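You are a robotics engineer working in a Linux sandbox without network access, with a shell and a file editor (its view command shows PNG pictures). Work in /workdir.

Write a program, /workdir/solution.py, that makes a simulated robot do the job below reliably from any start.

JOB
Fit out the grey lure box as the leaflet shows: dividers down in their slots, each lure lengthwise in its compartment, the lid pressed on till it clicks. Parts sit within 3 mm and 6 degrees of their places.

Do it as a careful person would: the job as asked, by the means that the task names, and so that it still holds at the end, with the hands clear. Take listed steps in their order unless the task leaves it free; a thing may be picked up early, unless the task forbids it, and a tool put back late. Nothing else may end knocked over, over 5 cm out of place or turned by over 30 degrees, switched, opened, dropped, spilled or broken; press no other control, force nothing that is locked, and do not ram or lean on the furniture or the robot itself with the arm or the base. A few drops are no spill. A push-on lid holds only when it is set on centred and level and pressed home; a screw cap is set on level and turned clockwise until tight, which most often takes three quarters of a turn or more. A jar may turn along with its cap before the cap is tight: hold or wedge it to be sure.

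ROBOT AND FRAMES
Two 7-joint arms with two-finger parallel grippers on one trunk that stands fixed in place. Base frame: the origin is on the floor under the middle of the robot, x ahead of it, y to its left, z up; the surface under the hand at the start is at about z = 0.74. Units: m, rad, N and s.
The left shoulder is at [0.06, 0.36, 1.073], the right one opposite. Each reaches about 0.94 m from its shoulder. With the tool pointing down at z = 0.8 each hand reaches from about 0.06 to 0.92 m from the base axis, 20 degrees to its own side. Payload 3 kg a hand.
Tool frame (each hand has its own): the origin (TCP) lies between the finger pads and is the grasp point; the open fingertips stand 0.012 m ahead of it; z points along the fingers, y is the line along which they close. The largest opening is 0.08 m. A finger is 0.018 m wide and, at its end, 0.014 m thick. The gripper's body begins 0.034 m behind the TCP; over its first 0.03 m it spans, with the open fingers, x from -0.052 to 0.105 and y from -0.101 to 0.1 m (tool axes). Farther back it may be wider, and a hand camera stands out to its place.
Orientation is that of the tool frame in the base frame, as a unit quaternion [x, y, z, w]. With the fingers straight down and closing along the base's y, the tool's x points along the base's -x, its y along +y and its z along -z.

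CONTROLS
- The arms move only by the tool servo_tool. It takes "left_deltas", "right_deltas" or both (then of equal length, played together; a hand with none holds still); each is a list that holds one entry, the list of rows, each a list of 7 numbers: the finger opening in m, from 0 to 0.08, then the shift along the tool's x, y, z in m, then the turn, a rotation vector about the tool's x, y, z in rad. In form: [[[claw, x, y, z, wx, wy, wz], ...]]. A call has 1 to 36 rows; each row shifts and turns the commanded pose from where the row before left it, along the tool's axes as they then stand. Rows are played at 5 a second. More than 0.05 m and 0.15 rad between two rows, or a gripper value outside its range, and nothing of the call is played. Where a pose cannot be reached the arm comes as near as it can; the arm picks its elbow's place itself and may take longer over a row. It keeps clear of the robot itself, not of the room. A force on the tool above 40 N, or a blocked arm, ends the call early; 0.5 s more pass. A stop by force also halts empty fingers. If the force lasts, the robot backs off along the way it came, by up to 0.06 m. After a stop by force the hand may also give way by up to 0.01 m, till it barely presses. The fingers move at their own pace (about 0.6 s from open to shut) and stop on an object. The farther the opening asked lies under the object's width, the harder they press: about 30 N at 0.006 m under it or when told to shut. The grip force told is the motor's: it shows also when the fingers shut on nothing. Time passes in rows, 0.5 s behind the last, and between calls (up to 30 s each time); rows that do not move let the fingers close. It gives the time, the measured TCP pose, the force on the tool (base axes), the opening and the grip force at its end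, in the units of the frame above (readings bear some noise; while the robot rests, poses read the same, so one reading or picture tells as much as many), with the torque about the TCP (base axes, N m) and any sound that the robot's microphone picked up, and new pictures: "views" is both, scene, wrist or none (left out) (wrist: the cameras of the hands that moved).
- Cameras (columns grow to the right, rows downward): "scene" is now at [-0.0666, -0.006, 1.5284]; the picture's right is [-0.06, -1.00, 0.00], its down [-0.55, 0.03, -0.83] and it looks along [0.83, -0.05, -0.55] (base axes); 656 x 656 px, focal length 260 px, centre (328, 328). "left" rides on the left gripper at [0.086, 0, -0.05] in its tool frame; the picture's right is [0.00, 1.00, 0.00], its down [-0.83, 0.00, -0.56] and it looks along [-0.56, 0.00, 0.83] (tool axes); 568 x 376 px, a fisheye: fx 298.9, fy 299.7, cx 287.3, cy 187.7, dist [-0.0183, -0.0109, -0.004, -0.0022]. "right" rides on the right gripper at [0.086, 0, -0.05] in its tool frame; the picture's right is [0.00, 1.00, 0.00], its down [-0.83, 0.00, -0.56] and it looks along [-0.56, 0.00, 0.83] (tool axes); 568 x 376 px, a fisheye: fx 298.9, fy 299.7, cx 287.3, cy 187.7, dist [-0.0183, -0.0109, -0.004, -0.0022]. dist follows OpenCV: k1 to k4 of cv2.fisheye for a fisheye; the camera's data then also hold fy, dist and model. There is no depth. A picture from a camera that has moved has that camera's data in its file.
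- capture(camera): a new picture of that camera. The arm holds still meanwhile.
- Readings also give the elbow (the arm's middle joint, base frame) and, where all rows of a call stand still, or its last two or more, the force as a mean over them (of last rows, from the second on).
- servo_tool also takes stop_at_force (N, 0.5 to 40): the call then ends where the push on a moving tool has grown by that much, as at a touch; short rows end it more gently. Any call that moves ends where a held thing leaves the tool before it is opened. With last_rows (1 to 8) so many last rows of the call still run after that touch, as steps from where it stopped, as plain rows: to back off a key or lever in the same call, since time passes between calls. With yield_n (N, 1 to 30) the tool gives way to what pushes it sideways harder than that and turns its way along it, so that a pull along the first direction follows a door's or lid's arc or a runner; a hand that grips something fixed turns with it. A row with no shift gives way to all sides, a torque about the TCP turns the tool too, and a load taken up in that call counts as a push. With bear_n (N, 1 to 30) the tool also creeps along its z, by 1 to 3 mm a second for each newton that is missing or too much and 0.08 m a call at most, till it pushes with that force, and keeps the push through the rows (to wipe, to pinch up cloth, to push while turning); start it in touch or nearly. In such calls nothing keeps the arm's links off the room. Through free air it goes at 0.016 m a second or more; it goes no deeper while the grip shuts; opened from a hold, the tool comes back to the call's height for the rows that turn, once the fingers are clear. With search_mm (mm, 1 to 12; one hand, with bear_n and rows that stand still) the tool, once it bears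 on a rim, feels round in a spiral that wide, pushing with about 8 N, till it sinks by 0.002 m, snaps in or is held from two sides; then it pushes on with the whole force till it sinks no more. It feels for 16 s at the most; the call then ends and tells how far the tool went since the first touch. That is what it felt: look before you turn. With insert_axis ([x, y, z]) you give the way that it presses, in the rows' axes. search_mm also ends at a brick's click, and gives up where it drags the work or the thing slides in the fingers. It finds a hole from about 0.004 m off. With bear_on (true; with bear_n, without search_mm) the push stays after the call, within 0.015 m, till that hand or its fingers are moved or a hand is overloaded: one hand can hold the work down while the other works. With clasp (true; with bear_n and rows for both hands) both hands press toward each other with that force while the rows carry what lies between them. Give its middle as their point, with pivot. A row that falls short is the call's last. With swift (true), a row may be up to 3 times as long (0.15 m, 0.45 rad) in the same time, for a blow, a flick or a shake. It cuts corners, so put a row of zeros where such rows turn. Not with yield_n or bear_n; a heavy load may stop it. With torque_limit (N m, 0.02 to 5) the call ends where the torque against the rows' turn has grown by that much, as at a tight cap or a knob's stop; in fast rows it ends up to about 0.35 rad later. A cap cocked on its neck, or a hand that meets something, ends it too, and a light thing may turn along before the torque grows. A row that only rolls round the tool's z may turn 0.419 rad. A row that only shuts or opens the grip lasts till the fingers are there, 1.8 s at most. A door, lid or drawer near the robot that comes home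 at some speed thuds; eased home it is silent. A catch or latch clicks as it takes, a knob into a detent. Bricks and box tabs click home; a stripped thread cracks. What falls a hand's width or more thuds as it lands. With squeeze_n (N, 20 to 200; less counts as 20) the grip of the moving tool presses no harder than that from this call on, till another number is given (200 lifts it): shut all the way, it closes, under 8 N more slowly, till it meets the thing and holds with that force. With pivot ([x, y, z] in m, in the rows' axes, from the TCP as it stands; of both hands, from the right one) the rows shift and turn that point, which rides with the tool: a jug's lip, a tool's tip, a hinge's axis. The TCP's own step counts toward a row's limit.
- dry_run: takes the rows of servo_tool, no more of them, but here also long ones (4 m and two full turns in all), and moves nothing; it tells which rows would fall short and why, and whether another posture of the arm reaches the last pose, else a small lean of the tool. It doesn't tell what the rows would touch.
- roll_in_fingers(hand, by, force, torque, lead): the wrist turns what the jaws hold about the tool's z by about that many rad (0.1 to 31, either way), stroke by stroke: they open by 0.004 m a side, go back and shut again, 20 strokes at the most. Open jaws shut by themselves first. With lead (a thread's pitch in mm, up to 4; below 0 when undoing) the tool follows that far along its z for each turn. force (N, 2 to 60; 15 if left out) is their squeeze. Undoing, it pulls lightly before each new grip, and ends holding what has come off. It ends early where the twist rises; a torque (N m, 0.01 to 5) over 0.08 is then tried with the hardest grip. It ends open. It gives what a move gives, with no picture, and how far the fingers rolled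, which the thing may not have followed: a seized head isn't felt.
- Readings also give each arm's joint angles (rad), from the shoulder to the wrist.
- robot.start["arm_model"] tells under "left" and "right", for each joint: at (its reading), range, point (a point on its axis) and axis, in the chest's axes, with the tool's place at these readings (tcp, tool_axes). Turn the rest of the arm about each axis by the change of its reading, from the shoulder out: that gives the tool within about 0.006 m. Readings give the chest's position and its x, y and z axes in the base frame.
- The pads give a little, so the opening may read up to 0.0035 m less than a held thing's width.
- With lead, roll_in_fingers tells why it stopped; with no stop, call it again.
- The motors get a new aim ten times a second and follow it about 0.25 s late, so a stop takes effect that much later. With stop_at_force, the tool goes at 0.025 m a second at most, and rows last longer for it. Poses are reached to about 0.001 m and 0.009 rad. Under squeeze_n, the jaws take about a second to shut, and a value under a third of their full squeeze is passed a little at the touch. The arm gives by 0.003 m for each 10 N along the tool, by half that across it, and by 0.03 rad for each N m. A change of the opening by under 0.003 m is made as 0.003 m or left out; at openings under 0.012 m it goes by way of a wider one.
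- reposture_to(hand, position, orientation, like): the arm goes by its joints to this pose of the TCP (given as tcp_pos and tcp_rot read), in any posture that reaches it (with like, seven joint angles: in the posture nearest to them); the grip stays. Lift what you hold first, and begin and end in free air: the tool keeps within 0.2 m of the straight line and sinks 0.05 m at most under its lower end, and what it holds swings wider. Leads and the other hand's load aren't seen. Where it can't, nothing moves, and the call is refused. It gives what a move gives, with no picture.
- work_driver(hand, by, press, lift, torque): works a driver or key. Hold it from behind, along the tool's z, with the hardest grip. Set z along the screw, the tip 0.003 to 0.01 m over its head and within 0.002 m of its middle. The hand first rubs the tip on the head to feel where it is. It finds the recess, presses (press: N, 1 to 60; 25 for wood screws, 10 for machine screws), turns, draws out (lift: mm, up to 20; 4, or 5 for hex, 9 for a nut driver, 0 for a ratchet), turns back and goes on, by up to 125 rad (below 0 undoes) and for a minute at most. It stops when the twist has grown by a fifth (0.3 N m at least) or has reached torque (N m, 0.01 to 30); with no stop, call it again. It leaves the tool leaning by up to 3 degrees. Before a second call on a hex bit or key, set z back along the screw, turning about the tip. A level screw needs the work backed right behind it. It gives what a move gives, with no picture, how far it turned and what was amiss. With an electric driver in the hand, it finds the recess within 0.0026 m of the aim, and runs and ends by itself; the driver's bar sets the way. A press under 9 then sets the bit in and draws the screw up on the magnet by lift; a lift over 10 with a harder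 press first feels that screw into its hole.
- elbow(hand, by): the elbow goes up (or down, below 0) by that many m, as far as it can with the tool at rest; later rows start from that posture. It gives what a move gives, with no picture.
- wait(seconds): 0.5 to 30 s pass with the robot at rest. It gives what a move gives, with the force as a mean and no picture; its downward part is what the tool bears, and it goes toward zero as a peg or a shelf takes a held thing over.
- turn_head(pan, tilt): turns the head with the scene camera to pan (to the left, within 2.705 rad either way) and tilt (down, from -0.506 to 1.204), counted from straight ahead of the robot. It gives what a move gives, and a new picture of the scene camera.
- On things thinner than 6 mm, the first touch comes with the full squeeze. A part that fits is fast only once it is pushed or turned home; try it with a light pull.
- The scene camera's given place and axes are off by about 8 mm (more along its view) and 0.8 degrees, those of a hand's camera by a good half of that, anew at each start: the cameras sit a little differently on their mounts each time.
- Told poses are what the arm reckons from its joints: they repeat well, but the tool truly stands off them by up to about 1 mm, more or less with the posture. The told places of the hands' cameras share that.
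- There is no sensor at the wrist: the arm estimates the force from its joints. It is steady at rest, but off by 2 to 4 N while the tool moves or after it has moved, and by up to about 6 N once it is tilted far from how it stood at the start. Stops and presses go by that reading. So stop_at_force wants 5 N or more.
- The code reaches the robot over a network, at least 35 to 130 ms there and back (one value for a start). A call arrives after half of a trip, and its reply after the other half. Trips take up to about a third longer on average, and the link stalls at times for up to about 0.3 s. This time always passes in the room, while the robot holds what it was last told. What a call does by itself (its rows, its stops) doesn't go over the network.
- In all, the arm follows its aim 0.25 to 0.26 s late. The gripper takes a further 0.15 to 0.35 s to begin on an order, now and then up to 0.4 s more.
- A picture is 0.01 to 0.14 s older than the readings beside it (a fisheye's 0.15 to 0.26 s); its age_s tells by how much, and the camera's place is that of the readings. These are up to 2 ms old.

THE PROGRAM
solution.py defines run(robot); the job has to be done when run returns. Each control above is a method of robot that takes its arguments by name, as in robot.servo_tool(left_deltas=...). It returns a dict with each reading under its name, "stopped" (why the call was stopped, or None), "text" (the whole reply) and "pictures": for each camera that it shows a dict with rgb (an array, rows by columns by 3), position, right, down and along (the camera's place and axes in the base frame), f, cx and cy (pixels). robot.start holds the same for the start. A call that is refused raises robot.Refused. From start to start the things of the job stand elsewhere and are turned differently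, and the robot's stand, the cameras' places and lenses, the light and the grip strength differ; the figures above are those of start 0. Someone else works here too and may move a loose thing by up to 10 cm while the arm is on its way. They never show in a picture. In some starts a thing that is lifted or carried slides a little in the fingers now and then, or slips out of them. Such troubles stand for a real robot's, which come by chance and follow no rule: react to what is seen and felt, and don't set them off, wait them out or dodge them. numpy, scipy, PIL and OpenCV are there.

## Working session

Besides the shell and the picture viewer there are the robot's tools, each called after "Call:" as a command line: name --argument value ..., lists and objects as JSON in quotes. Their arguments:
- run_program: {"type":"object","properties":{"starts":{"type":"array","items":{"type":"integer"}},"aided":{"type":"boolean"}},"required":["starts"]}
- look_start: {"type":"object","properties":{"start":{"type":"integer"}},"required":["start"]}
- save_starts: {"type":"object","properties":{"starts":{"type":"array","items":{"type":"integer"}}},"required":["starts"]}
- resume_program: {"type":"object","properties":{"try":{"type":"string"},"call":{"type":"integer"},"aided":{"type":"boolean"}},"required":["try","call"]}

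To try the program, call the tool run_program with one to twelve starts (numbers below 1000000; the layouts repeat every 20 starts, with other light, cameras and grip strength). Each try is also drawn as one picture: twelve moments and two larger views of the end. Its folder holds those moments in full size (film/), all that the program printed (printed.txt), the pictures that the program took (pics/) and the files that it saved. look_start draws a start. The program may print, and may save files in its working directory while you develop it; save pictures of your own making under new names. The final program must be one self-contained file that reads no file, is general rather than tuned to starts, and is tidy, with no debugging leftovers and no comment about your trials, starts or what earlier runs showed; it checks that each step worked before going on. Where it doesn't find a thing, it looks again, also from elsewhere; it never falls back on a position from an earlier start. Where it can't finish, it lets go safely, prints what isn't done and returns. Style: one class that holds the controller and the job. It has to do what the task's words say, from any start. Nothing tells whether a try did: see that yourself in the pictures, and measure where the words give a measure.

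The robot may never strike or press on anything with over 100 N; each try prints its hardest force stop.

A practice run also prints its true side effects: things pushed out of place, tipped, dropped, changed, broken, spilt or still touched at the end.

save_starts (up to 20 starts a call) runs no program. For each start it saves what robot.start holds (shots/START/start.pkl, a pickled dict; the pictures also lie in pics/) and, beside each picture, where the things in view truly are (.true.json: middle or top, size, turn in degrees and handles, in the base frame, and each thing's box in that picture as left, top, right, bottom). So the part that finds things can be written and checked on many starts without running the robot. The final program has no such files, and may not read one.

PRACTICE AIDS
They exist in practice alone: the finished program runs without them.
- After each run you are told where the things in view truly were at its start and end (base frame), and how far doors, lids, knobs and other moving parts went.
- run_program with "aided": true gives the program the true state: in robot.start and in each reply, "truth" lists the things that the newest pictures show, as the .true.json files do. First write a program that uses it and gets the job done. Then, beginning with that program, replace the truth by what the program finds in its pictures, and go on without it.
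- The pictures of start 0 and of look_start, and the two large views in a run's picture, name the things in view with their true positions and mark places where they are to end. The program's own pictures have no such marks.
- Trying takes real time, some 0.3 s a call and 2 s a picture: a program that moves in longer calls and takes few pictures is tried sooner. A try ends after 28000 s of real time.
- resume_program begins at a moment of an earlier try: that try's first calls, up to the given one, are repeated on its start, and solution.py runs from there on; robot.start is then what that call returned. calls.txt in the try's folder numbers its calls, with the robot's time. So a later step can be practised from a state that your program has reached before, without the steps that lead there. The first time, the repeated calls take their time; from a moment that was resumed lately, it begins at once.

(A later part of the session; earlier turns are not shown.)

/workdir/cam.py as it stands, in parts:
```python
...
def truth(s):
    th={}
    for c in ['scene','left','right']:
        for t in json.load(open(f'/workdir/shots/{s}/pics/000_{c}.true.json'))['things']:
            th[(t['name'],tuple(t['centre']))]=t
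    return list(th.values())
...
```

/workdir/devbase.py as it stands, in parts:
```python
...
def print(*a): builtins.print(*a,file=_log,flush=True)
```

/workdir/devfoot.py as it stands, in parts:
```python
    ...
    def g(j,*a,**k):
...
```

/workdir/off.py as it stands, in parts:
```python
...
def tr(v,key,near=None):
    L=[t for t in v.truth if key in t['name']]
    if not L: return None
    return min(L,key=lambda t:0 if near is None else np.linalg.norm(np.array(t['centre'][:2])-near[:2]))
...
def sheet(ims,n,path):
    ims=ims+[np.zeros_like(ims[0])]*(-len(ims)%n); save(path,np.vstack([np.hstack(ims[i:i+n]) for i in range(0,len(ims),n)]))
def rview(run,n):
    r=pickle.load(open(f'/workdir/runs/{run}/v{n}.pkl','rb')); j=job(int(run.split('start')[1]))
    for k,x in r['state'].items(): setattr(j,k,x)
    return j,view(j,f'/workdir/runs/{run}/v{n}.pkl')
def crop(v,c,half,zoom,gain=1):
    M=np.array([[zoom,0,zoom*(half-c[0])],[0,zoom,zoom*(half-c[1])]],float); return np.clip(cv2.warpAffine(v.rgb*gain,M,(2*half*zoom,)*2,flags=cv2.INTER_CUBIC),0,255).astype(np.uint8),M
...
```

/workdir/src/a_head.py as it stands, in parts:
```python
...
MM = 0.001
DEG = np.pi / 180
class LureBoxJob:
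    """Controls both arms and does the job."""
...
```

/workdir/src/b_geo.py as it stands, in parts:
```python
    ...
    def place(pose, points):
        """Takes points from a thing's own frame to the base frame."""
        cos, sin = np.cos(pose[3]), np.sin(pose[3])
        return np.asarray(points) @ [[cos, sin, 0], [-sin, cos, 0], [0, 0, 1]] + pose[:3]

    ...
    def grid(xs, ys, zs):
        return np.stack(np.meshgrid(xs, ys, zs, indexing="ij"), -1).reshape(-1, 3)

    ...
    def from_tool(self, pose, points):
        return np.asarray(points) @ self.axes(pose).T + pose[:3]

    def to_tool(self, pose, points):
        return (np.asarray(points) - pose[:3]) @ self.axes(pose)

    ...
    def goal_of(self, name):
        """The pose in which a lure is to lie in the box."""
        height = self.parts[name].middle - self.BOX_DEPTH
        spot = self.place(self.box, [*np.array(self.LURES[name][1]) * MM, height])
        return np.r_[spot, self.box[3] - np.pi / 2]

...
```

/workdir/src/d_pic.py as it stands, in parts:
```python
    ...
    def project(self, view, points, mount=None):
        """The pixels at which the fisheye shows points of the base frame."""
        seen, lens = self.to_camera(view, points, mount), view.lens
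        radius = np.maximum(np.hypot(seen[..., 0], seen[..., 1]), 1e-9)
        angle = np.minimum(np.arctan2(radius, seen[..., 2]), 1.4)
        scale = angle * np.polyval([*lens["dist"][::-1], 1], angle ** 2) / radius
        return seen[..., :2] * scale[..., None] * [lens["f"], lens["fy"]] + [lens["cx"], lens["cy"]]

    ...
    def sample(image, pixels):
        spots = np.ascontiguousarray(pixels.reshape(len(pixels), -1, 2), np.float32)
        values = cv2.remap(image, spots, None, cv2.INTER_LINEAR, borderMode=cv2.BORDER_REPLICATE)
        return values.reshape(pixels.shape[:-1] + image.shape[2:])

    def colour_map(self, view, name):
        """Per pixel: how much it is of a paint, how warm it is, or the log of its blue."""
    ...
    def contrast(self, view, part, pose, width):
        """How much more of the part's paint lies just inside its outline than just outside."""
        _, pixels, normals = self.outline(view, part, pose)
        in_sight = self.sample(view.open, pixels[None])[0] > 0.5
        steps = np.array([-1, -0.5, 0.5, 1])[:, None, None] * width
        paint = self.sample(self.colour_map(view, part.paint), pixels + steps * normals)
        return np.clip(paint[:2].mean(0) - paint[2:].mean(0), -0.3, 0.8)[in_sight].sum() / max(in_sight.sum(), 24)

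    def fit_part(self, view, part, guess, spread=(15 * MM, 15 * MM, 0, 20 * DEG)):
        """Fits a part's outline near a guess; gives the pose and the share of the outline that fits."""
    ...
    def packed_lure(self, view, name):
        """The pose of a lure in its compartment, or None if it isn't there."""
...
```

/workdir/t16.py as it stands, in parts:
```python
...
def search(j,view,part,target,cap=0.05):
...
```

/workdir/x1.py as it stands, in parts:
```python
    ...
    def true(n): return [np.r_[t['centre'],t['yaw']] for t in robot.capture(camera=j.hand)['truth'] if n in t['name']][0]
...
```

View /workdir/start0/pics/000_scene.png

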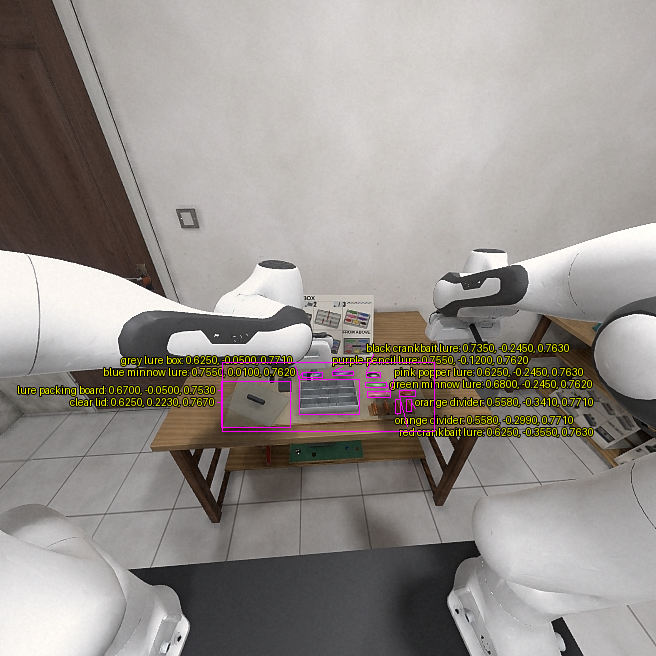

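```bash
cd /workdir && cat > t31.py <<'E'
from off import *
ims=[]
for run,n,name in (('026_start11',96,'green'),('026_start4',46,'black'),('026_start8',61,'pink'),('026_start3',54,'green'),('025_start6',71,'purple'),('026_start7',50,'black')):
    j,v=rview(run,n); g=j.goal_of(name); c=j.project(v,g[None,:3])[0]
    im,M=crop(v,c,130,2); ims.append(im); t=tr(v,name) if v.truth else None; print(run,name,t and ((np.array(t['centre'])-g[:3])*1000,t['yaw'],t['tilt'],t['foot_top_z']))
sheet(ims,3,'v/o.png')
for s in range(20):
    T=truth(s); b=[t for t in T if 'grey' in t['name']][0]; l=[t for t in T if 'clear' in t['name']]
    print(s,b['centre'],b['yaw'] if 'yaw' in b else b, l and (np.array(l[0]['centre'])-b['centre'])*1000, l and l[0].get('yaw'))
E
python3 t31.py
```

```text
026_start11 green (array([ 1.97,  6.94, -0.01]), 160.0, 90, [0.758, 0.779])
026_start4 black (array([ -0.15, -19.02,  16.72]), 92.0, 180, [0.758, 0.813])
026_start8 pink (array([ 1.01, 15.38, 11.7 ]), 90.0, 108, [0.758, 0.803])
026_start3 green (array([ 5.24, -7.98,  0.26]), -13.0, 90, [0.756, 0.78])
025_start6 purple (array([4.92, 5.22, 0.18]), 177.0, 90, [0.758, 0.777])
026_start7 black (array([ 155.89, -123.94,   -5.31]), -81.0, 90, [0.754, 0.772])
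0 [0.625, -0.05, 0.771] -90.0 [  0. 273.  -4.] 61.0
1 [0.625, 0.15, 0.771] -90.0 [-20. 345.  -4.] 104.0
2 [0.475, 0.0, 0.771] -90.0 [ -9. 240.  -4.] -14.0
3 [0.575, 0.0, 0.771] -90.0 [  5. 252.  -4.] -90.0
4 [0.575, -0.05, 0.771] -90.0 [-18. 237.  -4.] 91.0
5 [0.475, 0.15, 0.771] -90.0 [-40. 313.  -4.] 114.0
6 [0.475, 0.0, 0.771] -90.0 [  5. 252.  -4.] -90.0
7 [0.525, 0.1, 0.771] -90.0 [  5. 252.  -4.] -90.0
8 [0.575, 0.1, 0.771] -90.0 [ 13. 278.  -4.] -99.0
9 [0.475, 0.0, 0.771] -90.0 [-20. 266.  -4.] 58.0
10 [0.425, 0.1, 0.771] -90.0 [-19. 231.  -4.] 171.0
11 [0.625, 0.1, 0.771] -90.0 [-70. 301.  -6.] -86.0
12 [0.475, 0.05, 0.771] -90.0 [-17. 293.  -4.] 24.0
13 [0.475, 0.0, 0.771] -90.0 [-14. 323.  -4.] -87.0
14 [0.575, 0.05, 0.771] -90.0 [-45. 246.  -4.] 99.0
15 [0.625, 0.1, 0.771] -90.0 [-40. 325.  -4.] -81.0
16 [0.525, 0.0, 0.771] -90.0 [-24. 320.  -4.] -63.0
17 [0.525, 0.1, 0.771] -90.0 [-23. 275.  -4.] -103.0
18 [0.575, 0.15, 0.771] -90.0 [-11. 260.  -4.] -80.0
19 [0.475, 0.1, 0.771] -90.0 [-59. 292.  -5.] -87.0
```

View /workdir/v/o.png

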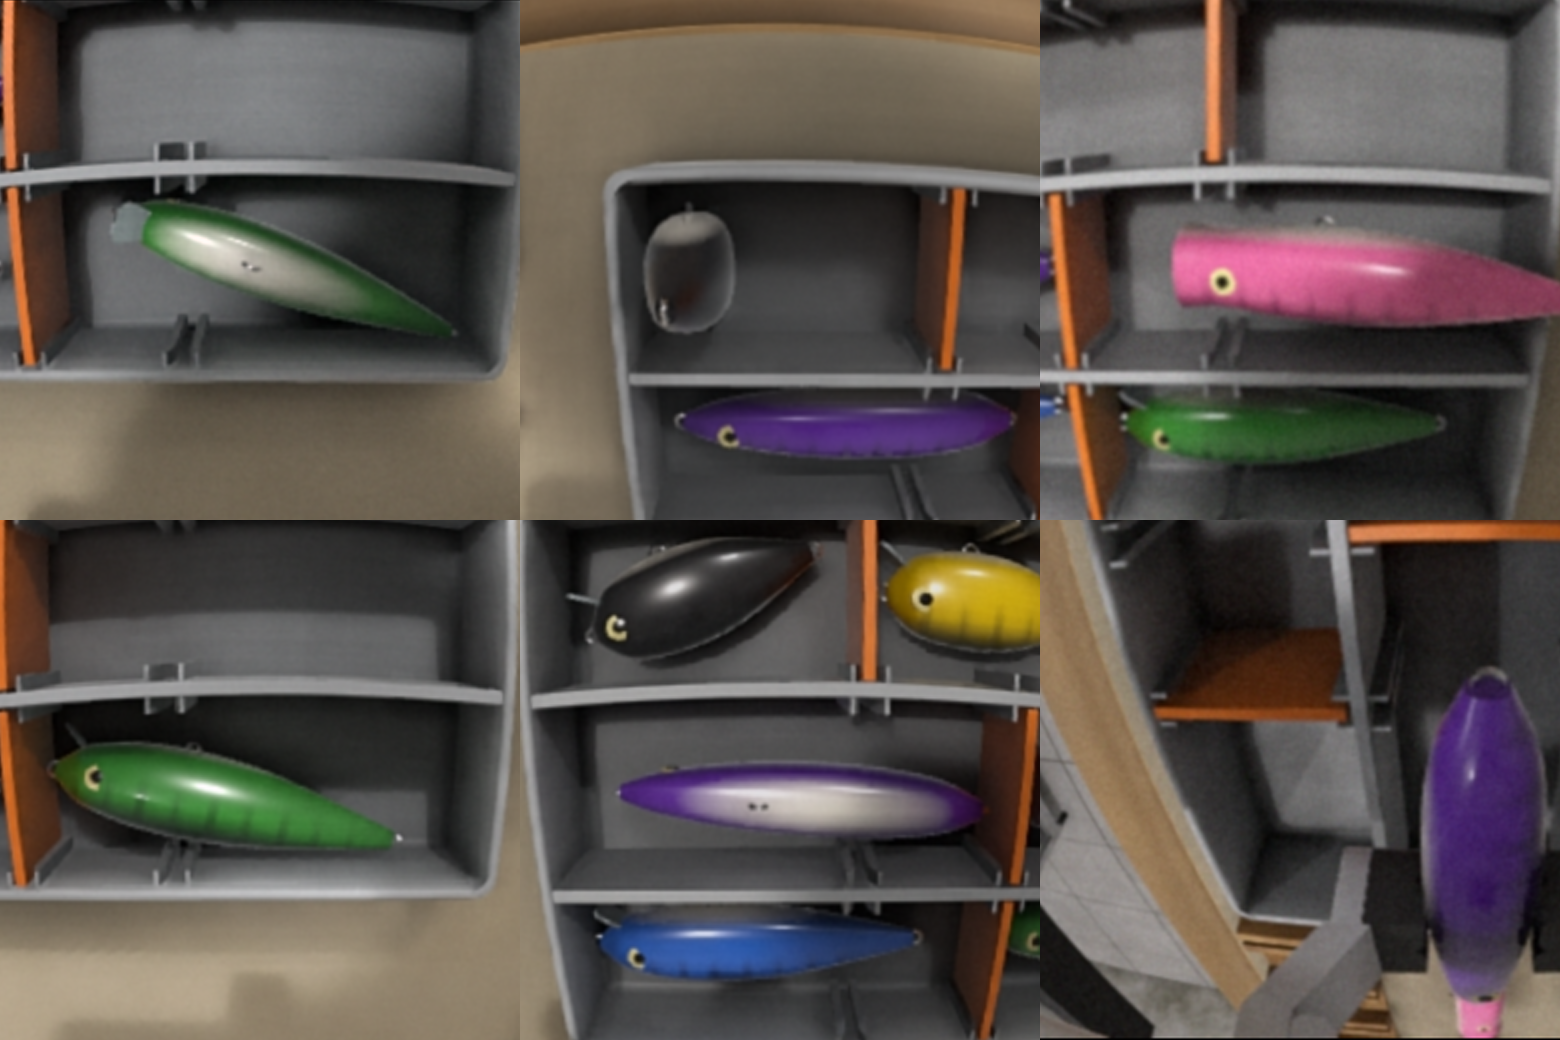

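```bash
cd /workdir && cat > t32.py <<'E'
from off import *
import re
def score(j,v,name):
    part=j.parts[name]; g=j.goal_of(name)
    t=tr(v,name); 
    best=[]
    for a in np.arange(-24,25,12)*DEG:
        guess=np.r_[t['centre'][:2],g[2],g[3]+a]
        pose,share=j.fit_part(v,part,guess); best.append((share+j.contrast(v,part,pose,4),share,pose))
    s,share,pose=max(best,key=lambda b:b[0])
    top=j.place(pose,j.grid(np.linspace(-0.1,0.2,7)*part.size[0],np.arange(-3,4)*MM,[part.size[2]/2]))
    p=j.sample(j.colour_map(v,name),j.project(v,top)[None])[0]
    return np.r_[share,s-share,p.mean(),(pose[:2]-t['centre'][:2])*1000,(t['foot_top_z'][1]-t['foot_top_z'][0])*1000]
for run,n,name in (('026_start11',96,'green'),('026_start8',61,'pink'),('026_start3',54,'green'),('025_start6',71,'purple')):
    j,v=rview(run,n); print(run,name,score(j,v,name),j.packed_lure(v,name))
import collections
A=collections.defaultdict(list)
for f in sorted(glob.glob('runs/02[456]_start*/log.txt')):
    run=f.split('/')[1]; done=set()
    for l in open(f):
        m=re.search(r'packed_lure \(v(\d+), (\w+)\) = \[',l)
        if m and m[2] not in done and m[2]!='black':
            done.add(m[2]); j,v=rview(run,int(m[1])); A[m[2]].append(score(j,v,m[2]))
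for k,a in A.items():
    a=np.array(a); print(k); print(a[:,[0,1,2,5]].T)
E
python3 t32.py
```

```text
026_start11 green [ 0.49  0.39  0.01 -0.48 -6.52 21.  ] None
026_start8 pink [ 0.45  0.62  1.    4.22 -0.53 45.  ] [ 0.58  0.17  0.77 -1.65]
026_start3 green [ 0.69  0.68  0.83 -0.26  0.59 24.  ] [0.62 0.05 0.77 4.48]
025_start6 purple [ 0.62  0.56  0.    0.02  1.78 19.  ] [ 0.48 -0.05  0.77 -1.64]
purple
[[ 0.54  0.61  0.65  0.57  0.63  0.66  0.63  0.64  0.64  0.66  0.58  0.61  0.62  0.63]
 [ 0.57  0.63  0.65  0.58  0.63  0.65  0.57  0.64  0.64  0.63  0.6   0.62  0.62  0.64]
 [ 0.95  0.86  0.91  0.91  0.87  0.87  0.    0.93  0.87  0.85  0.95  0.97  0.88  0.86]
 [17.   17.   17.   17.   17.   17.   19.   17.   17.   17.   17.   17.   17.   17.  ]]
blue
[[ 0.62  0.71  0.7   0.65  0.71  0.71  0.7   0.71  0.7   0.73  0.72  0.67  0.71  0.69]
 [ 0.66  0.68  0.72  0.63  0.7   0.7   0.7   0.69  0.71  0.7   0.7   0.67  0.69  0.69]
 [ 1.    0.95  0.97  0.97  0.97  0.98  0.96  0.97  0.97  0.95  0.97  0.98  0.98  0.94]
 [16.   16.   16.   16.   16.   16.   16.   16.   16.   16.   16.   16.   16.   16.  ]]
green
[[ 0.62  0.66  0.68  0.55  0.68  0.57  0.69  0.51  0.69  0.7   0.69]
 [ 0.62  0.68  0.67  0.58  0.68  0.54  0.68  0.56  0.68  0.67  0.68]
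 [ 0.96  0.94  0.96  0.99  0.95  1.    0.94  1.    0.83  0.95  0.94]
 [16.   16.   16.   16.   16.   16.   16.   16.   24.   16.   16.  ]]
pink
[[ 0.47  0.59  0.61  0.52  0.75  0.47  0.63  0.48  0.59  0.45]
 [ 0.65  0.71  0.71  0.64  0.79  0.68  0.71  0.63  0.72  0.62]
 [ 1.    0.97  0.98  0.99  0.98  1.    0.95  0.99  0.98  1.  ]
 [19.   19.   19.   19.   28.   19.   19.   19.   19.   45.  ]]
red
[[ 0.6   0.62  0.6   0.59  0.69  0.56  0.65  0.58  0.59  0.63]
 [ 0.58  0.7   0.65  0.59  0.59  0.61  0.51  0.55  0.7   0.61]
 [ 1.    0.96  0.94  1.    0.97  1.    0.95  1.    0.96  0.98]
 [18.   18.   18.   18.   18.   18.   18.   18.   18.   18.  ]]
yellow
[[ 0.58  0.6   0.59  0.6   0.67  0.6   0.63  0.66  0.59]
 [ 0.73  0.73  0.72  0.74  0.68  0.72  0.7   0.65  0.72]
 [ 0.96  0.97  0.98  0.97  1.    0.98  0.95  0.99  0.96]
 [18.   18.   18.   18.   18.   18.   18.   18.   18.  ]]
```

```bash
cd /workdir && cat > t33.py <<'E'
from off import *
S={'L':np.array([0.06,0.36]),'R':np.array([0.06,-0.36])}
start=dict(green=(55,-195),pink=(0,-195),black=(110,-195),red=(0,-305),purple=(130,-70),blue=(130,60),yellow=(150,170))
seen=set()
for s in range(20):
    T=truth(s); b=np.array([t for t in T if 'grey' in t['name']][0]['centre'][:2])
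    if tuple(b) in seen: continue
    seen.add(tuple(b)); out=[]
    for n,(k,g) in LureBoxJob.LURES.items():
        d={h:max(np.linalg.norm(b+np.array(p)*MM-S[h]) for p in (start[n],g)) for h in S}
        out.append('%s %.0f/%.0f'%(n[:3],d['L']*1000,d['R']*1000))
    d=[ '%.0f/%.0f'%tuple(1000*max(np.linalg.norm(b+np.array(p)*MM-S[h]) for p in (a,g)) for h in S) for a,g in (((-67,-291),(44.5,0)),((-67,-165),(-44.5,35)))]
    print(s,b,*out,'div',*d)
j,v=rview('026_start8',60); print(v.pose,v.gap); t=tr(v,'pink'); print(t, j.to_tool(v.pose,np.array(t['centre']))*1000)
ims=[np.clip(v.rgb,0,255).astype(np.uint8)]
j,v=rview('026_start8',59); ims.append(np.clip(v.rgb,0,255).astype(np.uint8)); sheet(ims,2,'v/o.png')
E
python3 t33.py; grep -n "not where it was last seen" runs/02[456]_start*/log.txt | grep see_box | cut -c1-60 | head -30; grep -n -B3 -A8 "v60" runs/026_start8/log.txt | cut -c1-220
```

```text
0 [ 0.62 -0.05] pur 845/735 blu 778/787 bla 906/685 gre 866/709 pin 828/672 red 911/645 yel 754/861 div 860/684 761/624
1 [0.62 0.15] pur 749/823 blu 711/899 bla 787/745 gre 741/830 pin 695/798 red 764/780 yel 716/987 div 706/795 623/754
2 [0.47 0.  ] pur 694/617 blu 622/688 bla 764/550 gre 727/618 pin 693/585 red 784/568 yel 596/775 div 738/584 630/542
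3 [0.57 0.  ] pur 775/707 blu 711/770 bla 836/646 gre 796/695 pin 757/660 red 841/638 yel 692/850 div 790/665 690/614
4 [ 0.57 -0.05] pur 804/688 blu 734/744 bla 870/635 gre 831/667 pin 795/630 red 881/605 yel 707/820 div 832/640 729/583
5 [0.47 0.15] pur 613/700 blu 565/789 bla 663/612 gre 620/727 pin 580/699 red 661/689 yel 566/884 div 610/686 512/659
7 [0.53 0.1 ] pur 680/711 blu 628/790 bla 733/633 gre 691/723 pin 651/692 red 732/677 yel 622/880 div 680/686 582/649
8 [0.57 0.1 ] pur 725/754 blu 675/829 bla 773/679 gre 729/759 pin 687/727 red 764/709 yel 671/916 div 710/724 618/683
10 [0.42 0.1 ] pur 595/630 blu 534/718 bla 658/544 gre 619/656 pin 583/630 red 673/620 yel 523/814 div 626/616 519/590
11 [0.62 0.1 ] pur 769/797 blu 723/868 bla 814/725 gre 769/797 pin 725/763 red 799/743 yel 721/953 div 743/764 655/718
12 [0.47 0.05] pur 664/642 blu 600/720 bla 728/567 gre 690/652 pin 654/622 red 742/607 yel 582/810 div 694/616 589/579
14 [0.57 0.05] pur 749/729 blu 692/798 bla 804/661 gre 762/726 pin 721/693 red 802/673 yel 680/882 div 750/694 653/648
16 [0.53 0.  ] pur 734/662 blu 666/728 bla 799/598 gre 761/656 pin 724/622 red 811/602 yel 644/812 div 763/624 659/577
18 [0.57 0.15] pur 703/781 blu 662/861 bla 745/700 gre 699/794 pin 655/763 red 728/747 yel 666/951 div 672/757 584/720
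19 [0.47 0.1 ] pur 637/670 blu 581/753 bla 695/588 gre 654/689 pin 616/660 red 701/647 yel 572/846 div 652/650 549/618
[ 0.57  0.14  0.82 -1.58  0.   -0.  ] 0.0204
{'name': 'pink popper lure', 'centre': [0.574, 0.189, 0.799], 'size': [0.019, 0.021, 0.089], 'yaw': -90.0, 'tilt': 81, 'foot_top_z': [0.783, 0.815]} [46.68 -0.01 16.37]
runs/025_start13/log.txt:101: ! see_box the box is not where
runs/025_start5/log.txt:70: ! see_box the box is not where i
runs/025_start6/log.txt:94: ! see_box the box is not where i
runs/026_start11/log.txt:69: ! see_box the box is not where 
runs/026_start11/log.txt:79: ! see_box the box is not where 
runs/026_start11/log.txt:89: ! see_box the box is not where 
runs/026_start11/log.txt:99: ! see_box the box is not where 
runs/026_start11/log.txt:109: ! see_box the box is not where
runs/026_start11/log.txt:119: ! see_box the box is not where
runs/026_start12/log.txt:59: ! see_box the box is not where 
runs/026_start12/log.txt:103: ! see_box the box is not where
runs/026_start12/log.txt:113: ! see_box the box is not where
runs/026_start12/log.txt:123: ! see_box the box is not where
runs/026_start2/log.txt:51: ! see_box the box is not where i
runs/026_start3/log.txt:103: ! see_box the box is not where 
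runs/026_start7/log.txt:59: ! see_box the box is not where i
runs/026_start7/log.txt:69: ! see_box the box is not where i
runs/026_start7/log.txt:79: ! see_box the box is not where i
runs/026_start7/log.txt:89: ! see_box the box is not where i
runs/026_start7/log.txt:160: ! see_box the box is not where 
runs/026_start7/log.txt:170: ! see_box the box is not where 
runs/026_start7/log.txt:180: ! see_box the box is not where 
runs/026_start7/log.txt:190: ! see_box the box is not where 
runs/026_start7/log.txt:200: ! see_box the box is not where 
runs/026_start7/log.txt:210: ! see_box the box is not where 
runs/026_start7/log.txt:220: ! see_box the box is not where 
runs/026_start8/log.txt:57: ! see_box the box is not where i
runs/026_start9/log.txt:53: ! see_box the box is not where i
runs/026_start9/log.txt:63: ! see_box the box is not where i
runs/026_start9/log.txt:73: ! see_box the box is not where i
103- - find (pink) = [   2.  -193.7  763.5  -89.8] 
104- - pick_up (pink, [   2.  -193.7  763.5  -89.8]) = [   0.7 -195.1  763.5  -89. ] gap 0.0204
105- - seat_in_hand (v59, pink, [10.2 -0.3  3.7 -0. ]) = ([11.6 -1.5  3.7 -0. ], 0.5096) TRUE est-true [-1.9  1.  -0.5] rel.box [   1. -195.] yaw 175.0 tilt 90 z [0.754, 0.773]
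106: - see_box (v60) = None [573.7  99.6 789.8] yaw -0.26 TRUE est-true [-0.3 -0.4  1.8] rel.b
107: - seat_in_hand (v60, pink, [11.6 -1.5  3.7 -0. ]) = ([12.3  2.7  3.7 -0. ], 0.236) TRUE est-true [  2.5 -34.4  12.6] rel.box [ 0. 89.] yaw -90.0 tilt 81 z [0.783, 0.815]
108- - see_box (v61) = None [574.1  99.9 788.8] yaw -0.23 TRUE est-true [ 0.1 -0.1  0.8] rel.b
109- - packed_lure (v61, pink) = [  5.6  67.4 768.3 -95.9] err [ 5.4 14.4 -0.  -5.7] TRUE est-true [  4.7  -0.8 -12.7] rel.box [ 1. 68.] yaw 90.0 tilt 108 z [0.758, 0.803]
110-< pack_lure  = True 
111-> pack_lure (red) t 259.3 left
112- - find (red) = [   0.9 -305.2  763.   -90.8] 
113- - pick_up (red, [   0.9 -305.2  763.   -90.8]) = [   0.2 -302.6  763.   -91.1] gap 0.0235
114- - seat_in_hand (v64, red, [   -6.1     0.5     3.4 -3141.6]) = ([   -6.2     1.1     3.4 -3141.6], 0.4622) TRUE est-true [-1.3  2.3  0. ] rel.box [   1. -305.] yaw -161.0 tilt 90 z [0.754, 0.772]
115- - see_box (v65) = None [574.9 100.3 788.6] yaw -0.54 TRUE est-true [0.9 0.3 0.6] rel.box 
```

View /workdir/v/o.png

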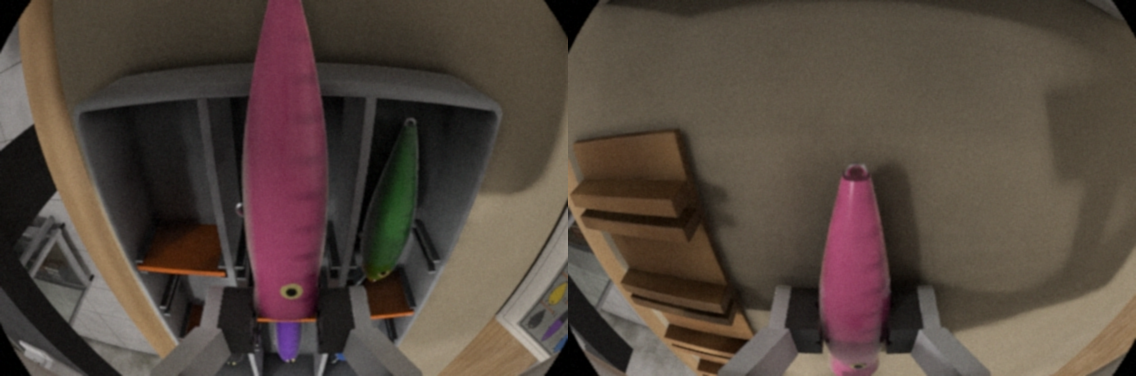

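```bash
cd /workdir && sed -n 96,135p runs/026_start3/log.txt | cut -c1-260; sed -n 175,200p runs/026_start3/calls.txt | cut -c1-260; ls runs/027_start3; cat runs/027_start3/printed.txt | cut -c1-700 | head -30; tail -25 runs/026_start2/log.txt | cut -c1-200
```

```text
 - see_box (v54) = None [574.   -0.3 787.5] yaw -0.29 TRUE est-true [-1.  -0.3 -0.5] rel.b
 - packed_lure (v54, green) = [ 51.   46.3 765.5 256.4] err [  6.3  -6.5  -0.  346.8] TRUE est-true [ 0.1 -0.1 -2.5] rel.box [50. 46.] yaw -13.0 tilt 90 z [0.756, 0.78]
< pack_lure  = True 
> pack_lure (pink) t 220.1 right
 - find (pink) = [   2.2 -195.4  763.5  -89.8] 
 - pick_up (pink, [   2.2 -195.4  763.5  -89.8]) = [   0.7 -193.7  763.5  -89.8] gap 0.0204
 - seat_in_hand (v57, pink, [  -10.6     0.7     3.  -3141.6]) = ([  -10.8     0.6     3.  -3141.6], 0.5331) TRUE est-true [-0.1  1.2 -0.5] rel.box [   0. -195.] yaw -47.0 tilt 90 z [0.754, 0.773]
 ! see_box the box is not where it was last seen
! pack_lure the box is not where it was last seen
> let_go () t 238.8 right
 - lower (0.7665, 8) = True at [ 92.9 148.9 776.2  89.6   0.2   0.1] F [1.8, 0.6, 2.2] 
> find_box () t 245.7 right
< find_box  = v62 
> pack_lure (pink) t 251.9 right
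  * play stopped in row 11 (right hand): the force on the tool passed its limit at 40 N (the readings are from after the stop) (hand on the other arm); the commanded pose is now the measured one [] [184.3  92.2 912.7  -1.4   5.2  -2.6] 0.0799
 ! find stopped in row 11 (right hand): the force on the tool passed its limit at 40 N (the readings are from after the stop) (hand on the other arm); the com
! pack_lure stopped in row 11 (right hand): the force on the tool passed its limit at 40 N (the readings are from after the stop) (hand on the other arm); the com
> let_go () t 260.7 left
> find_box () t 261.4 left
 * play stopped in row 3 (right hand): the force on the tool passed its limit at 40 N (the readings are from after the stop); the commanded pose is now the measured one [] [161.5  88.3 923.3  -0.3   5.   -2.7] 0.0799
! find_box stopped in row 3 (right hand): the force on the tool passed its limit at 40 N (the readings are from after the stop); the commanded pose is now the me
> let_go () t 262.4 left
> find_box () t 263.2 left
< find_box  = v64 
> pack_lure (pink) t 263.9 left
  * play stopped in row 2 (left hand): the force on the tool passed its limit at 40 N (the readings are from after the stop) (hand on the other arm); the commanded pose is now the measured one [] [ 15.4 244.7 922.6  -1.3   4.5  -3.3] 0.0799
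 ! find stopped in row 2 (left hand): the force on the tool passed its limit at 40 N (the readings are from after the stop) (hand on the other arm); the comma
! pack_lure stopped in row 2 (left hand): the force on the tool passed its limit at 40 N (the readings are from after the stop) (hand on the other arm); the comma
> let_go () t 265.2 left
> find_box () t 265.9 left
< find_box  = v65 
> pack_lure (pink) t 266.6 left
  * play stopped in row 2 (right hand): the force on the tool passed its limit at 40 N (the readings are from after the stop) (hand on the other arm); the commanded pose is now the measured one [] [ 23.3 234.5 918.9  -1.    4.6  -3.3] 0.0799
 ! find stopped in row 2 (right hand): the force on the tool passed its limit at 40 N (the readings are from after the stop) (hand on the other arm); the comm
! pack_lure stopped in row 2 (right hand): the force on the tool passed its limit at 40 N (the readings are from after the stop) (hand on the other arm); the comm
> let_go () t 267.9 left
> find_box () t 268.6 left
< find_box  = v66 
> pack_lure (pink) t 269.3 left
  * play stopped in row 2 (right hand): the force on the tool passed its limit at 40 N (the readings are from after the stop) (hand on the other arm); the commanded pose is now the measured one [] [ 33.1 223.  916.2  -1.1   4.7  -3.7] 0.0799
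175 229.0 s servo_tool
176 230.1 s servo_tool
177 230.2 s capture
178 231.4 s servo_tool
179 232.7 s servo_tool
180 237.1 s servo_tool
181 238.1 s servo_tool
182 238.8 s servo_tool
183 238.9 s capture
184 239.6 s servo_tool
185 240.4 s servo_tool
186 243.2 s servo_tool
187 244.4 s servo_tool
188 245.7 s servo_tool
189 247.0 s servo_tool
190 247.1 s capture
191 248.7 s servo_tool
192 248.7 s capture
193 250.3 s servo_tool
194 250.3 s capture
195 251.9 s servo_tool
196 251.9 s capture
197 253.4 s servo_tool
198 253.4 s capture
199 255.3 s servo_tool
200 256.0 s servo_tool
calls.txt
film
film.png
printed.txt
solution.py
time_s: 237.1
left_tcp_pos: [0.4006, 0.5009, 1.0187]
left_tcp_rot: [0.0, 1.0, -0.003, 0.0]
left_force: [0.0, 0.9, 0.1]
left_ft_torque: [-0.17, 0.01, 0.14]
left_finger_gap: 0.0799
left_grip_force: 0.0
left_joint angles: [-0.086, -0.511, -0.311, 2.7, -0.18, 0.941, -0.251]
left_elbow: [-0.028, 0.3781, 1.3871]
right_tcp_pos: [0.6848, 0.1498, 0.8152]
right_tcp_rot: [-0.705, 0.709, -0.001, 0.003]
right_force: [-0.5, 2.6, -1.4]
right_ft_torque: [-0.35, 0.01, -0.04]
right_finger_gap: 0.0204
right_grip_force: 23.4
right_joint angles: [0.808, 1.424, -0.483, 0.449, 0.494, 1.312, -0.965]
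right_elbow: [0.3109, -0.1531, 1.0468]
right joints allow a turn about the tool's z of: [0.0, 0.0]
chest position: [0.0, -0.0001, 1.0733]
chest axes: [[1.0, 0.0, 0.0], [0.0, 1.0, 0.0], [0.0, 0.0, 1.0]]
head pan, tilt: [0.007, 0.866]
time_s: 237.9
left_tcp_pos: [0.4006, 0.5009, 1.0187]
left_tcp_rot: [0.0, 1.0, -0.003, 0.0]
left_force: [-0.2, 1.0, -0.1]
left_mean force: [-0.16, 0.82, -0.12]
left_ft_torque: [-0.18, -0.02, 0.14]
left_finger_gap: 0.0799
left_grip_force: 0.0
left_joint angles: [-0.086, -0.511, -0.311, 2.7, -0.18, 0.941, -0.251]
> pack_lure (yellow) t 339.4 left
 - find (yellow) = [151.4 169.9 763.  -91.6] 
 > make_room (yellow, [151.4 169.9 763.  -91.6]) t 342.5 left
  - freeing_push (yellow, [151.4 169.9 763.  -91.6]) = None 
 ! make_room there is no room to grip the yellow lure
! pack_lure there is no room to grip the yellow lure
> let_go () t 342.5 left
> find_box () t 343.8 left
< find_box  = v81 
> pack_lure (yellow) t 346.4 left
 - find (yellow) = [151.1 169.7 763.  -92. ] 
 > make_room (yellow, [151.1 169.7 763.  -92. ]) t 349.5 left
  - freeing_push (yellow, [151.1 169.7 763.  -92. ]) = None 
 ! make_room there is no room to grip the yellow lure
! pack_lure there is no room to grip the yellow lure
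> let_go () t 349.5 left
> find_box () t 350.8 left
< find_box  = v83 
> pack_lure (yellow) t 353.4 left
 - find (yellow) = [151.7 169.7 763.  -91.8] 
 > make_room (yellow, [151.7 169.7 763.  -91.8]) t 356.4 left
  - freeing_push (yellow, [151.7 169.7 763.  -91.8]) = None 
 ! make_room there is no room to grip the yellow lure
! pack_lure there is no room to grip the yellow lure
> let_go () t 356.4 left
```

```bash
cd /workdir && grep -c "drag" runs/0[12]*/log.txt 2>/dev/null | grep -v ":0" | head -20; grep -n -A6 "drag (yellow" runs/019_start0/log.txt runs/020_start0/log.txt runs/021_start6/log.txt runs/022_start0/log.txt 2>/dev/null | cut -c1-230 | head -60
```

```text
runs/020_start0/log.txt:6
runs/024_start0/log.txt:8
runs/025_start1/log.txt:8
runs/025_start10/log.txt:8
runs/025_start13/log.txt:5
runs/025_start5/log.txt:8
runs/025_start6/log.txt:9
runs/026_start12/log.txt:5
runs/026_start7/log.txt:8
runs/026_start8/log.txt:24
```

```bash
cd /workdir && grep -n -B2 -A7 "> drag" runs/020_start0/log.txt | cut -c1-230 | head -70; grep -n -A4 "> drag" runs/025_start1/log.txt | cut -c1-200 | head -50
```

```text
64- - see_box (v35) = None [624.4 -51.4 788.8] yaw 0.27 TRUE est-true [-0.6 -1.4  0.8] rel.b
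65- - packed_lure (v35, green) = [ 44.1  46.6 766.8 -90.2] err [-0.2 -6.7  0.  -0.5] TRUE est-true [-0.5 -0.8  0.8] rel.box [44. 46.] yaw -153.0 tilt 90 z [0.758, 0.774]
66: > drag (green, [ 44.1  46.6 766.8 -90.2], [ 44.2  53.2 766.8 -89.7]) t 141.8 left
67-  - lower (0.7818, 5, 0.003) = True at [ 44.8  50.1 786.4   0.3  -0.5   0.2] F [0.5, -0.1, 1.2] 
68-< centre_lure  = False 
69-> centre_lure (green) t 151.0 left
70- - see_box (v36) = None [624.5 -51.  789.3] yaw 0.27 TRUE est-true [-0.5 -1.   1.3] rel.b
71- - packed_lure (v36, green) = [ 45.   52.2 767.3 -89.9] err [ 0.7 -1.  -0.  -0.2] TRUE est-true [-0.5 -0.8  1.3] rel.box [45. 52.] yaw -101.0 tilt 90 z [0.758, 0.774]
72-< centre_lure  = True 
73-> pack_lure (pink) t 152.2 left
--
101- - find (pink) = [ 98.2 106.  763.5  76. ] 
102- - free_spot (pink, [ 98.2 106.  763.5  76. ]) = [ 98.2 121.  763.5  76. ] 
103: > drag (pink, [ 98.2 106.  763.5  76. ], [ 98.2 121.  763.5  76. ]) t 230.6 left
104-  - lower (0.78, 5, 0.003) = True at [ 98.9 111.3 785.6   0.6   0.    0. ] F [0.4, -0.8, 0.7] 
105-< pack_lure  = False 
106-> pack_lure (pink) t 242.1 left
107- - find (pink) = [ 90.2  86.8 763.5 -88.9] 
108- - free_spot (pink, [ 90.2  86.8 763.5 -88.9]) = [ 90.2 136.8 763.5 -88.9] 
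109: > drag (pink, [ 90.2  86.8 763.5 -88.9], [ 90.2 136.8 763.5 -88.9]) t 243.3 left
110-  - lower (0.78, 5, 0.003) = True at [ 90.7  91.8 785.4   0.6  -0.3  -0. ] F [-0.1, -0.5, 0.6] 
111-< pack_lure  = False 
112-> pack_lure (pink) t 254.4 left
113- - find (pink) = [ 91.  100.7 763.5 -89.3] 
114- - free_spot (pink, [ 91.  100.7 763.5 -89.3]) = [ 91.  135.7 763.5 -89.3] 
115: > drag (pink, [ 91.  100.7 763.5 -89.3], [ 91.  135.7 763.5 -89.3]) t 255.6 left
116-  - lower (0.78, 5, 0.003) = True at [ 91.  105.7 785.4   0.5  -0.2   0.1] F [-0.1, -1.6, -0.5] 
117-< pack_lure  = False 
118-> pack_lure (pink) t 264.6 left
119- - find (pink) = [ 91.8 104.8 763.5 -89.4] 
120- - free_spot (pink, [ 91.8 104.8 763.5 -89.4]) = [ 91.8 134.8 763.5 -89.4] 
121: > drag (pink, [ 91.8 104.8 763.5 -89.4], [ 91.8 134.8 763.5 -89.4]) t 265.8 left
122-  - lower (0.78, 5, 0.003) = True at [ 91.8 109.  785.4   0.5   0.1   0. ] F [-2.3, 0.2, 1.9] 
123-< pack_lure  = False 
124-> pack_lure (pink) t 276.5 left
125- - find (pink) = [ 92.3 118.7 763.5 -89.4] 
126- - free_spot (pink, [ 92.3 118.7 763.5 -89.4]) = [ 92.3 133.7 763.5 -89.4] 
127: > drag (pink, [ 92.3 118.7 763.5 -89.4], [ 92.3 133.7 763.5 -89.4]) t 277.7 left
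128-  - lower (0.78, 5, 0.003) = True at [ 92.3 123.4 785.3   0.6   0.1   0. ] F [0.6, -1.5, 1.0] 
129-< pack_lure  = False 
130-> let_go () t 287.4 left
127: > drag (purple, [ -0.8 -60.1 767.6 -90.2], [  0.2 -53.  767.6 -89.8]) t 322.5 left
128-  - lower (0.7831, 5, 0.003) = True at [  0.5 -56.4 787.    0.2  -0.2  -0.1] F [-0.1, 0.2, 0.0] 
129-< centre_lure  = False 
130-> centre_lure (purple) t 331.5 left
131- - see_box (v69) = None [624.5 150.8 789. ] yaw 0.13 TRUE est-true [-0.5  0.8  1. ] rel.b
--
137: > drag (blue, [ 45.4 -59.9 766.8 -89.5], [ 44.7 -52.8 766.8 -89.8]) t 334.2 left
138-  - lower (0.7818, 5, 0.003) = True at [ 45.1 -56.2 786.1   0.3   0.    0. ] F [-0.6, -1.1, -0.3] 
139-< centre_lure  = False 
140-> centre_lure (blue) t 343.1 left
141- - see_box (v71) = None [624.2 151.1 788.7] yaw 0.17 TRUE est-true [-0.8  1.1  0.7] rel.b
--
147: > drag (black, [-45.8 -67.9 767.7 -83.9], [-44.4 -70.8 767.7 -89.9]) t 346.0 left
148-  - lower (0.7837, 5, 0.003) = True at [-44.6 -69.2 791.7   3.2   0.1   0.1] F [1.3, -1.0, -2.4] 
149-< centre_lure  = False 
150-> centre_lure (black) t 354.2 left
151- - see_box (v73) = None [625.3 151.  789.2] yaw 0.10 TRUE est-true [0.3 1.  1.2] rel.box 
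--
153: > drag (black, [-45.6 -67.8 768.2 -81.9], [-44.4 -70.8 768.2 -89.9]) t 355.4 left
154-  - lower (0.7842, 5, 0.003) = True at [-44.7 -69.5 788.2   4.1  -0.2   0.1] F [0.2, -1.2, -1.1] 
155-< centre_lure  = False 
156-> centre_lure (black) t 364.0 left
157- - see_box (v74) = None [625.2 151.1 788.9] yaw 0.11 TRUE est-true [0.2 1.1 0.9] rel.box 
--
163: > drag (green, [ 43.9  49.6 766.4 -90.2], [ 44.5  53.  766.4 -90. ]) t 367.4 left
164-  - lower (0.7814, 5, 0.003) = True at [ 44.5  51.  786.   -0.5  -0.2  -0.1] F [-1.1, 1.6, -0.8] 
165-< centre_lure  = False 
166-> centre_lure (green) t 376.8 left
167- - see_box (v76) = None [624.3 149.8 788.7] yaw -0.05 TRUE est-true [-0.7 -0.2  0.7] rel.b
--
173: > drag (pink, [ -0.4  50.2 768.  -87.8], [  0.  53. 768. -90.]) t 380.3 left
174-  - lower (0.7845, 5, 0.003) = True at [ -0.6  51.4 789.3   1.   -0.    0.2] F [-0.2, -1.0, -0.5] 
175-< centre_lure  = False 
176-> centre_lure (pink) t 389.9 left
177- - see_box (v78) = None [624.4 149.7 788.9] yaw -0.04 TRUE est-true [-0.6 -0.3  0.9] rel.b
--
183: > drag (red, [-48.   71.4 767.6 -79.8], [-44.4  70.8 767.6 -90.1]) t 392.6 left
184-  - lower (0.7836, 5, 0.003) = True at [-45.5  70.9 788.1   4.8  -0.5  -0. ] F [0.9, -1.1, -1.1] 
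185-< centre_lure  = False 
186-> centre_lure (red) t 401.3 left
187- - see_box (v80) = None [625.  149.4 788.8] yaw -0.03 TRUE est-true [-0.  -0.6  0.8] rel.b
--
193: > drag (yellow, [-44.6  -4.5 767.5 -90.8], [-44.5   0.  767.5 -90. ]) t 404.3 left
194-  - lower (0.7835, 5, 0.003) = True at [-43.1  -2.8 788.4  -0.3   0.3   0.2] F [0.2, 1.1, 0.1] 
195-< centre_lure  = False 
196-> centre_lure (yellow) t 412.6 left
197- - see_box (v82) = None [625.1 150.3 788.9] yaw 0.04 TRUE est-true [0.1 0.3 0.9] rel.box 
```

```bash
cd /workdir && cat > t34.py <<'E'
from off import *
import re,time
for f in sorted(glob.glob('runs/02[456]_start*/log.txt')):
    run=f.split('/')[1]; prev=None
    L=open(f).read().split('\n')
    for i,l in enumerate(L):
        m=re.search(r'seat_in_hand \(v(\d+), (\w+), \[(.*?)\]\) = \(\[(.*?)\], (.*?)\)',l)
        if not m or 'see_box' not in L[i-1] or 'pack_lure' not in ''.join(x for x in L[max(0,i-5):i] if x.startswith('>')): continue
        j,v=rview(run,int(m[1])); name=m[2]; part=j.parts[name]; e=np.array(m[3].split(),float)/1000
        t=tr(v,name); true=j.to_tool(v.pose,np.array(t['centre']))*1000
        out=[]
        for dx in np.arange(-36,37,12):
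            guess=np.r_[j.from_tool(v.pose,e[:3]+[dx*MM,0,0]),v.pose[3]+e[3]]
            pose,share=j.fit_part(v,part,guess); out.append((share,j.contrast(v,part,pose,4),j.to_tool(v.pose,pose[:3])[0]*1000))
        out=np.array(out); b=out[(out[:,0]+out[:,1]).argmax()]
        print(run[4:],name[:3],'exp %.0f true'%(e[0]*1000),true[[0,2]].round(0),t['tilt'],'at0',out[3],'best',b,'' if abs(b[2]-true[0])<4 else '<<<')
E
python3 t34.py | awk '{print}' | cut -c1-130 > t34.txt; wc -l t34.txt; grep -c "<<<" t34.txt; grep "<<<" t34.txt; echo; grep -v "<<<" t34.txt | awk 'NR%4==0'
```

```text
75 t34.txt
1
start11 bla exp -7 true [-5.  4.] 90 at0 [ 0.37  0.23 -7.94] best [  0.34   0.3  -30.84] <<<

start0 gre exp -12 true [-10.   5.] 90 at0 [  0.65   0.54 -12.75] best [  0.65   0.54 -12.72] 
start1 pur exp 5 true [7. 4.] 90 at0 [0.65 0.52 7.9 ] best [0.65 0.52 7.88] 
start1 red exp 3 true [5. 3.] 90 at0 [0.44 0.42 4.69] best [0.44 0.42 4.69] 
start10 bla exp 4 true [7. 4.] 90 at0 [0.54 0.42 5.91] best [0.54 0.42 5.91] 
start10 yel exp 4 true [7. 3.] 90 at0 [0.54 0.51 6.45] best [0.54 0.51 6.45] 
start13 blu exp 9 true [11.  6.] 90 at0 [ 0.44  0.49 12.72] best [ 0.44  0.54 12.09] 
start13 yel exp 8 true [8. 7.] 88 at0 [ 0.37  0.44 11.09] best [ 0.37  0.44 11.09] 
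start5 gre exp 10 true [12. 11.] 87 at0 [ 0.45  0.55 15.  ] best [ 0.45  0.55 15.  ] 
start6 pur exp 5 true [6. 4.] 90 at0 [0.63 0.52 6.87] best [0.63 0.52 6.87] 
start6 red exp -7 true [-6.  4.] 90 at0 [ 0.46  0.42 -7.51] best [ 0.46  0.42 -7.51] 
start12 pur exp 5 true [5. 5.] 90 at0 [0.69 0.55 5.35] best [0.69 0.55 5.36] 
start12 pin exp 11 true [10.  4.] 90 at0 [ 0.52  0.49 13.11] best [ 0.54  0.49 12.3 ] 
start2 gre exp -11 true [-10.   4.] 90 at0 [  0.73   0.59 -11.6 ] best [  0.73   0.59 -11.6 ] 
start3 blu exp 9 true [10.  6.] 90 at0 [ 0.51  0.57 10.16] best [0.52 0.58 9.24] 
start4 blu exp 10 true [12.  5.] 90 at0 [ 0.5   0.51 11.05] best [ 0.52  0.5  11.01] 
start7 bla exp 4 true [6. 4.] 90 at0 [0.54 0.44 4.29] best [0.54 0.44 4.29] 
start7 yel exp 7 true [7. 4.] 89 at0 [0.61 0.54 6.65] best [0.61 0.54 6.65] 
start8 pin exp 12 true [47. 16.] 81 at0 [ 0.18  0.26 12.25] best [ 0.4   0.47 45.23] 
```

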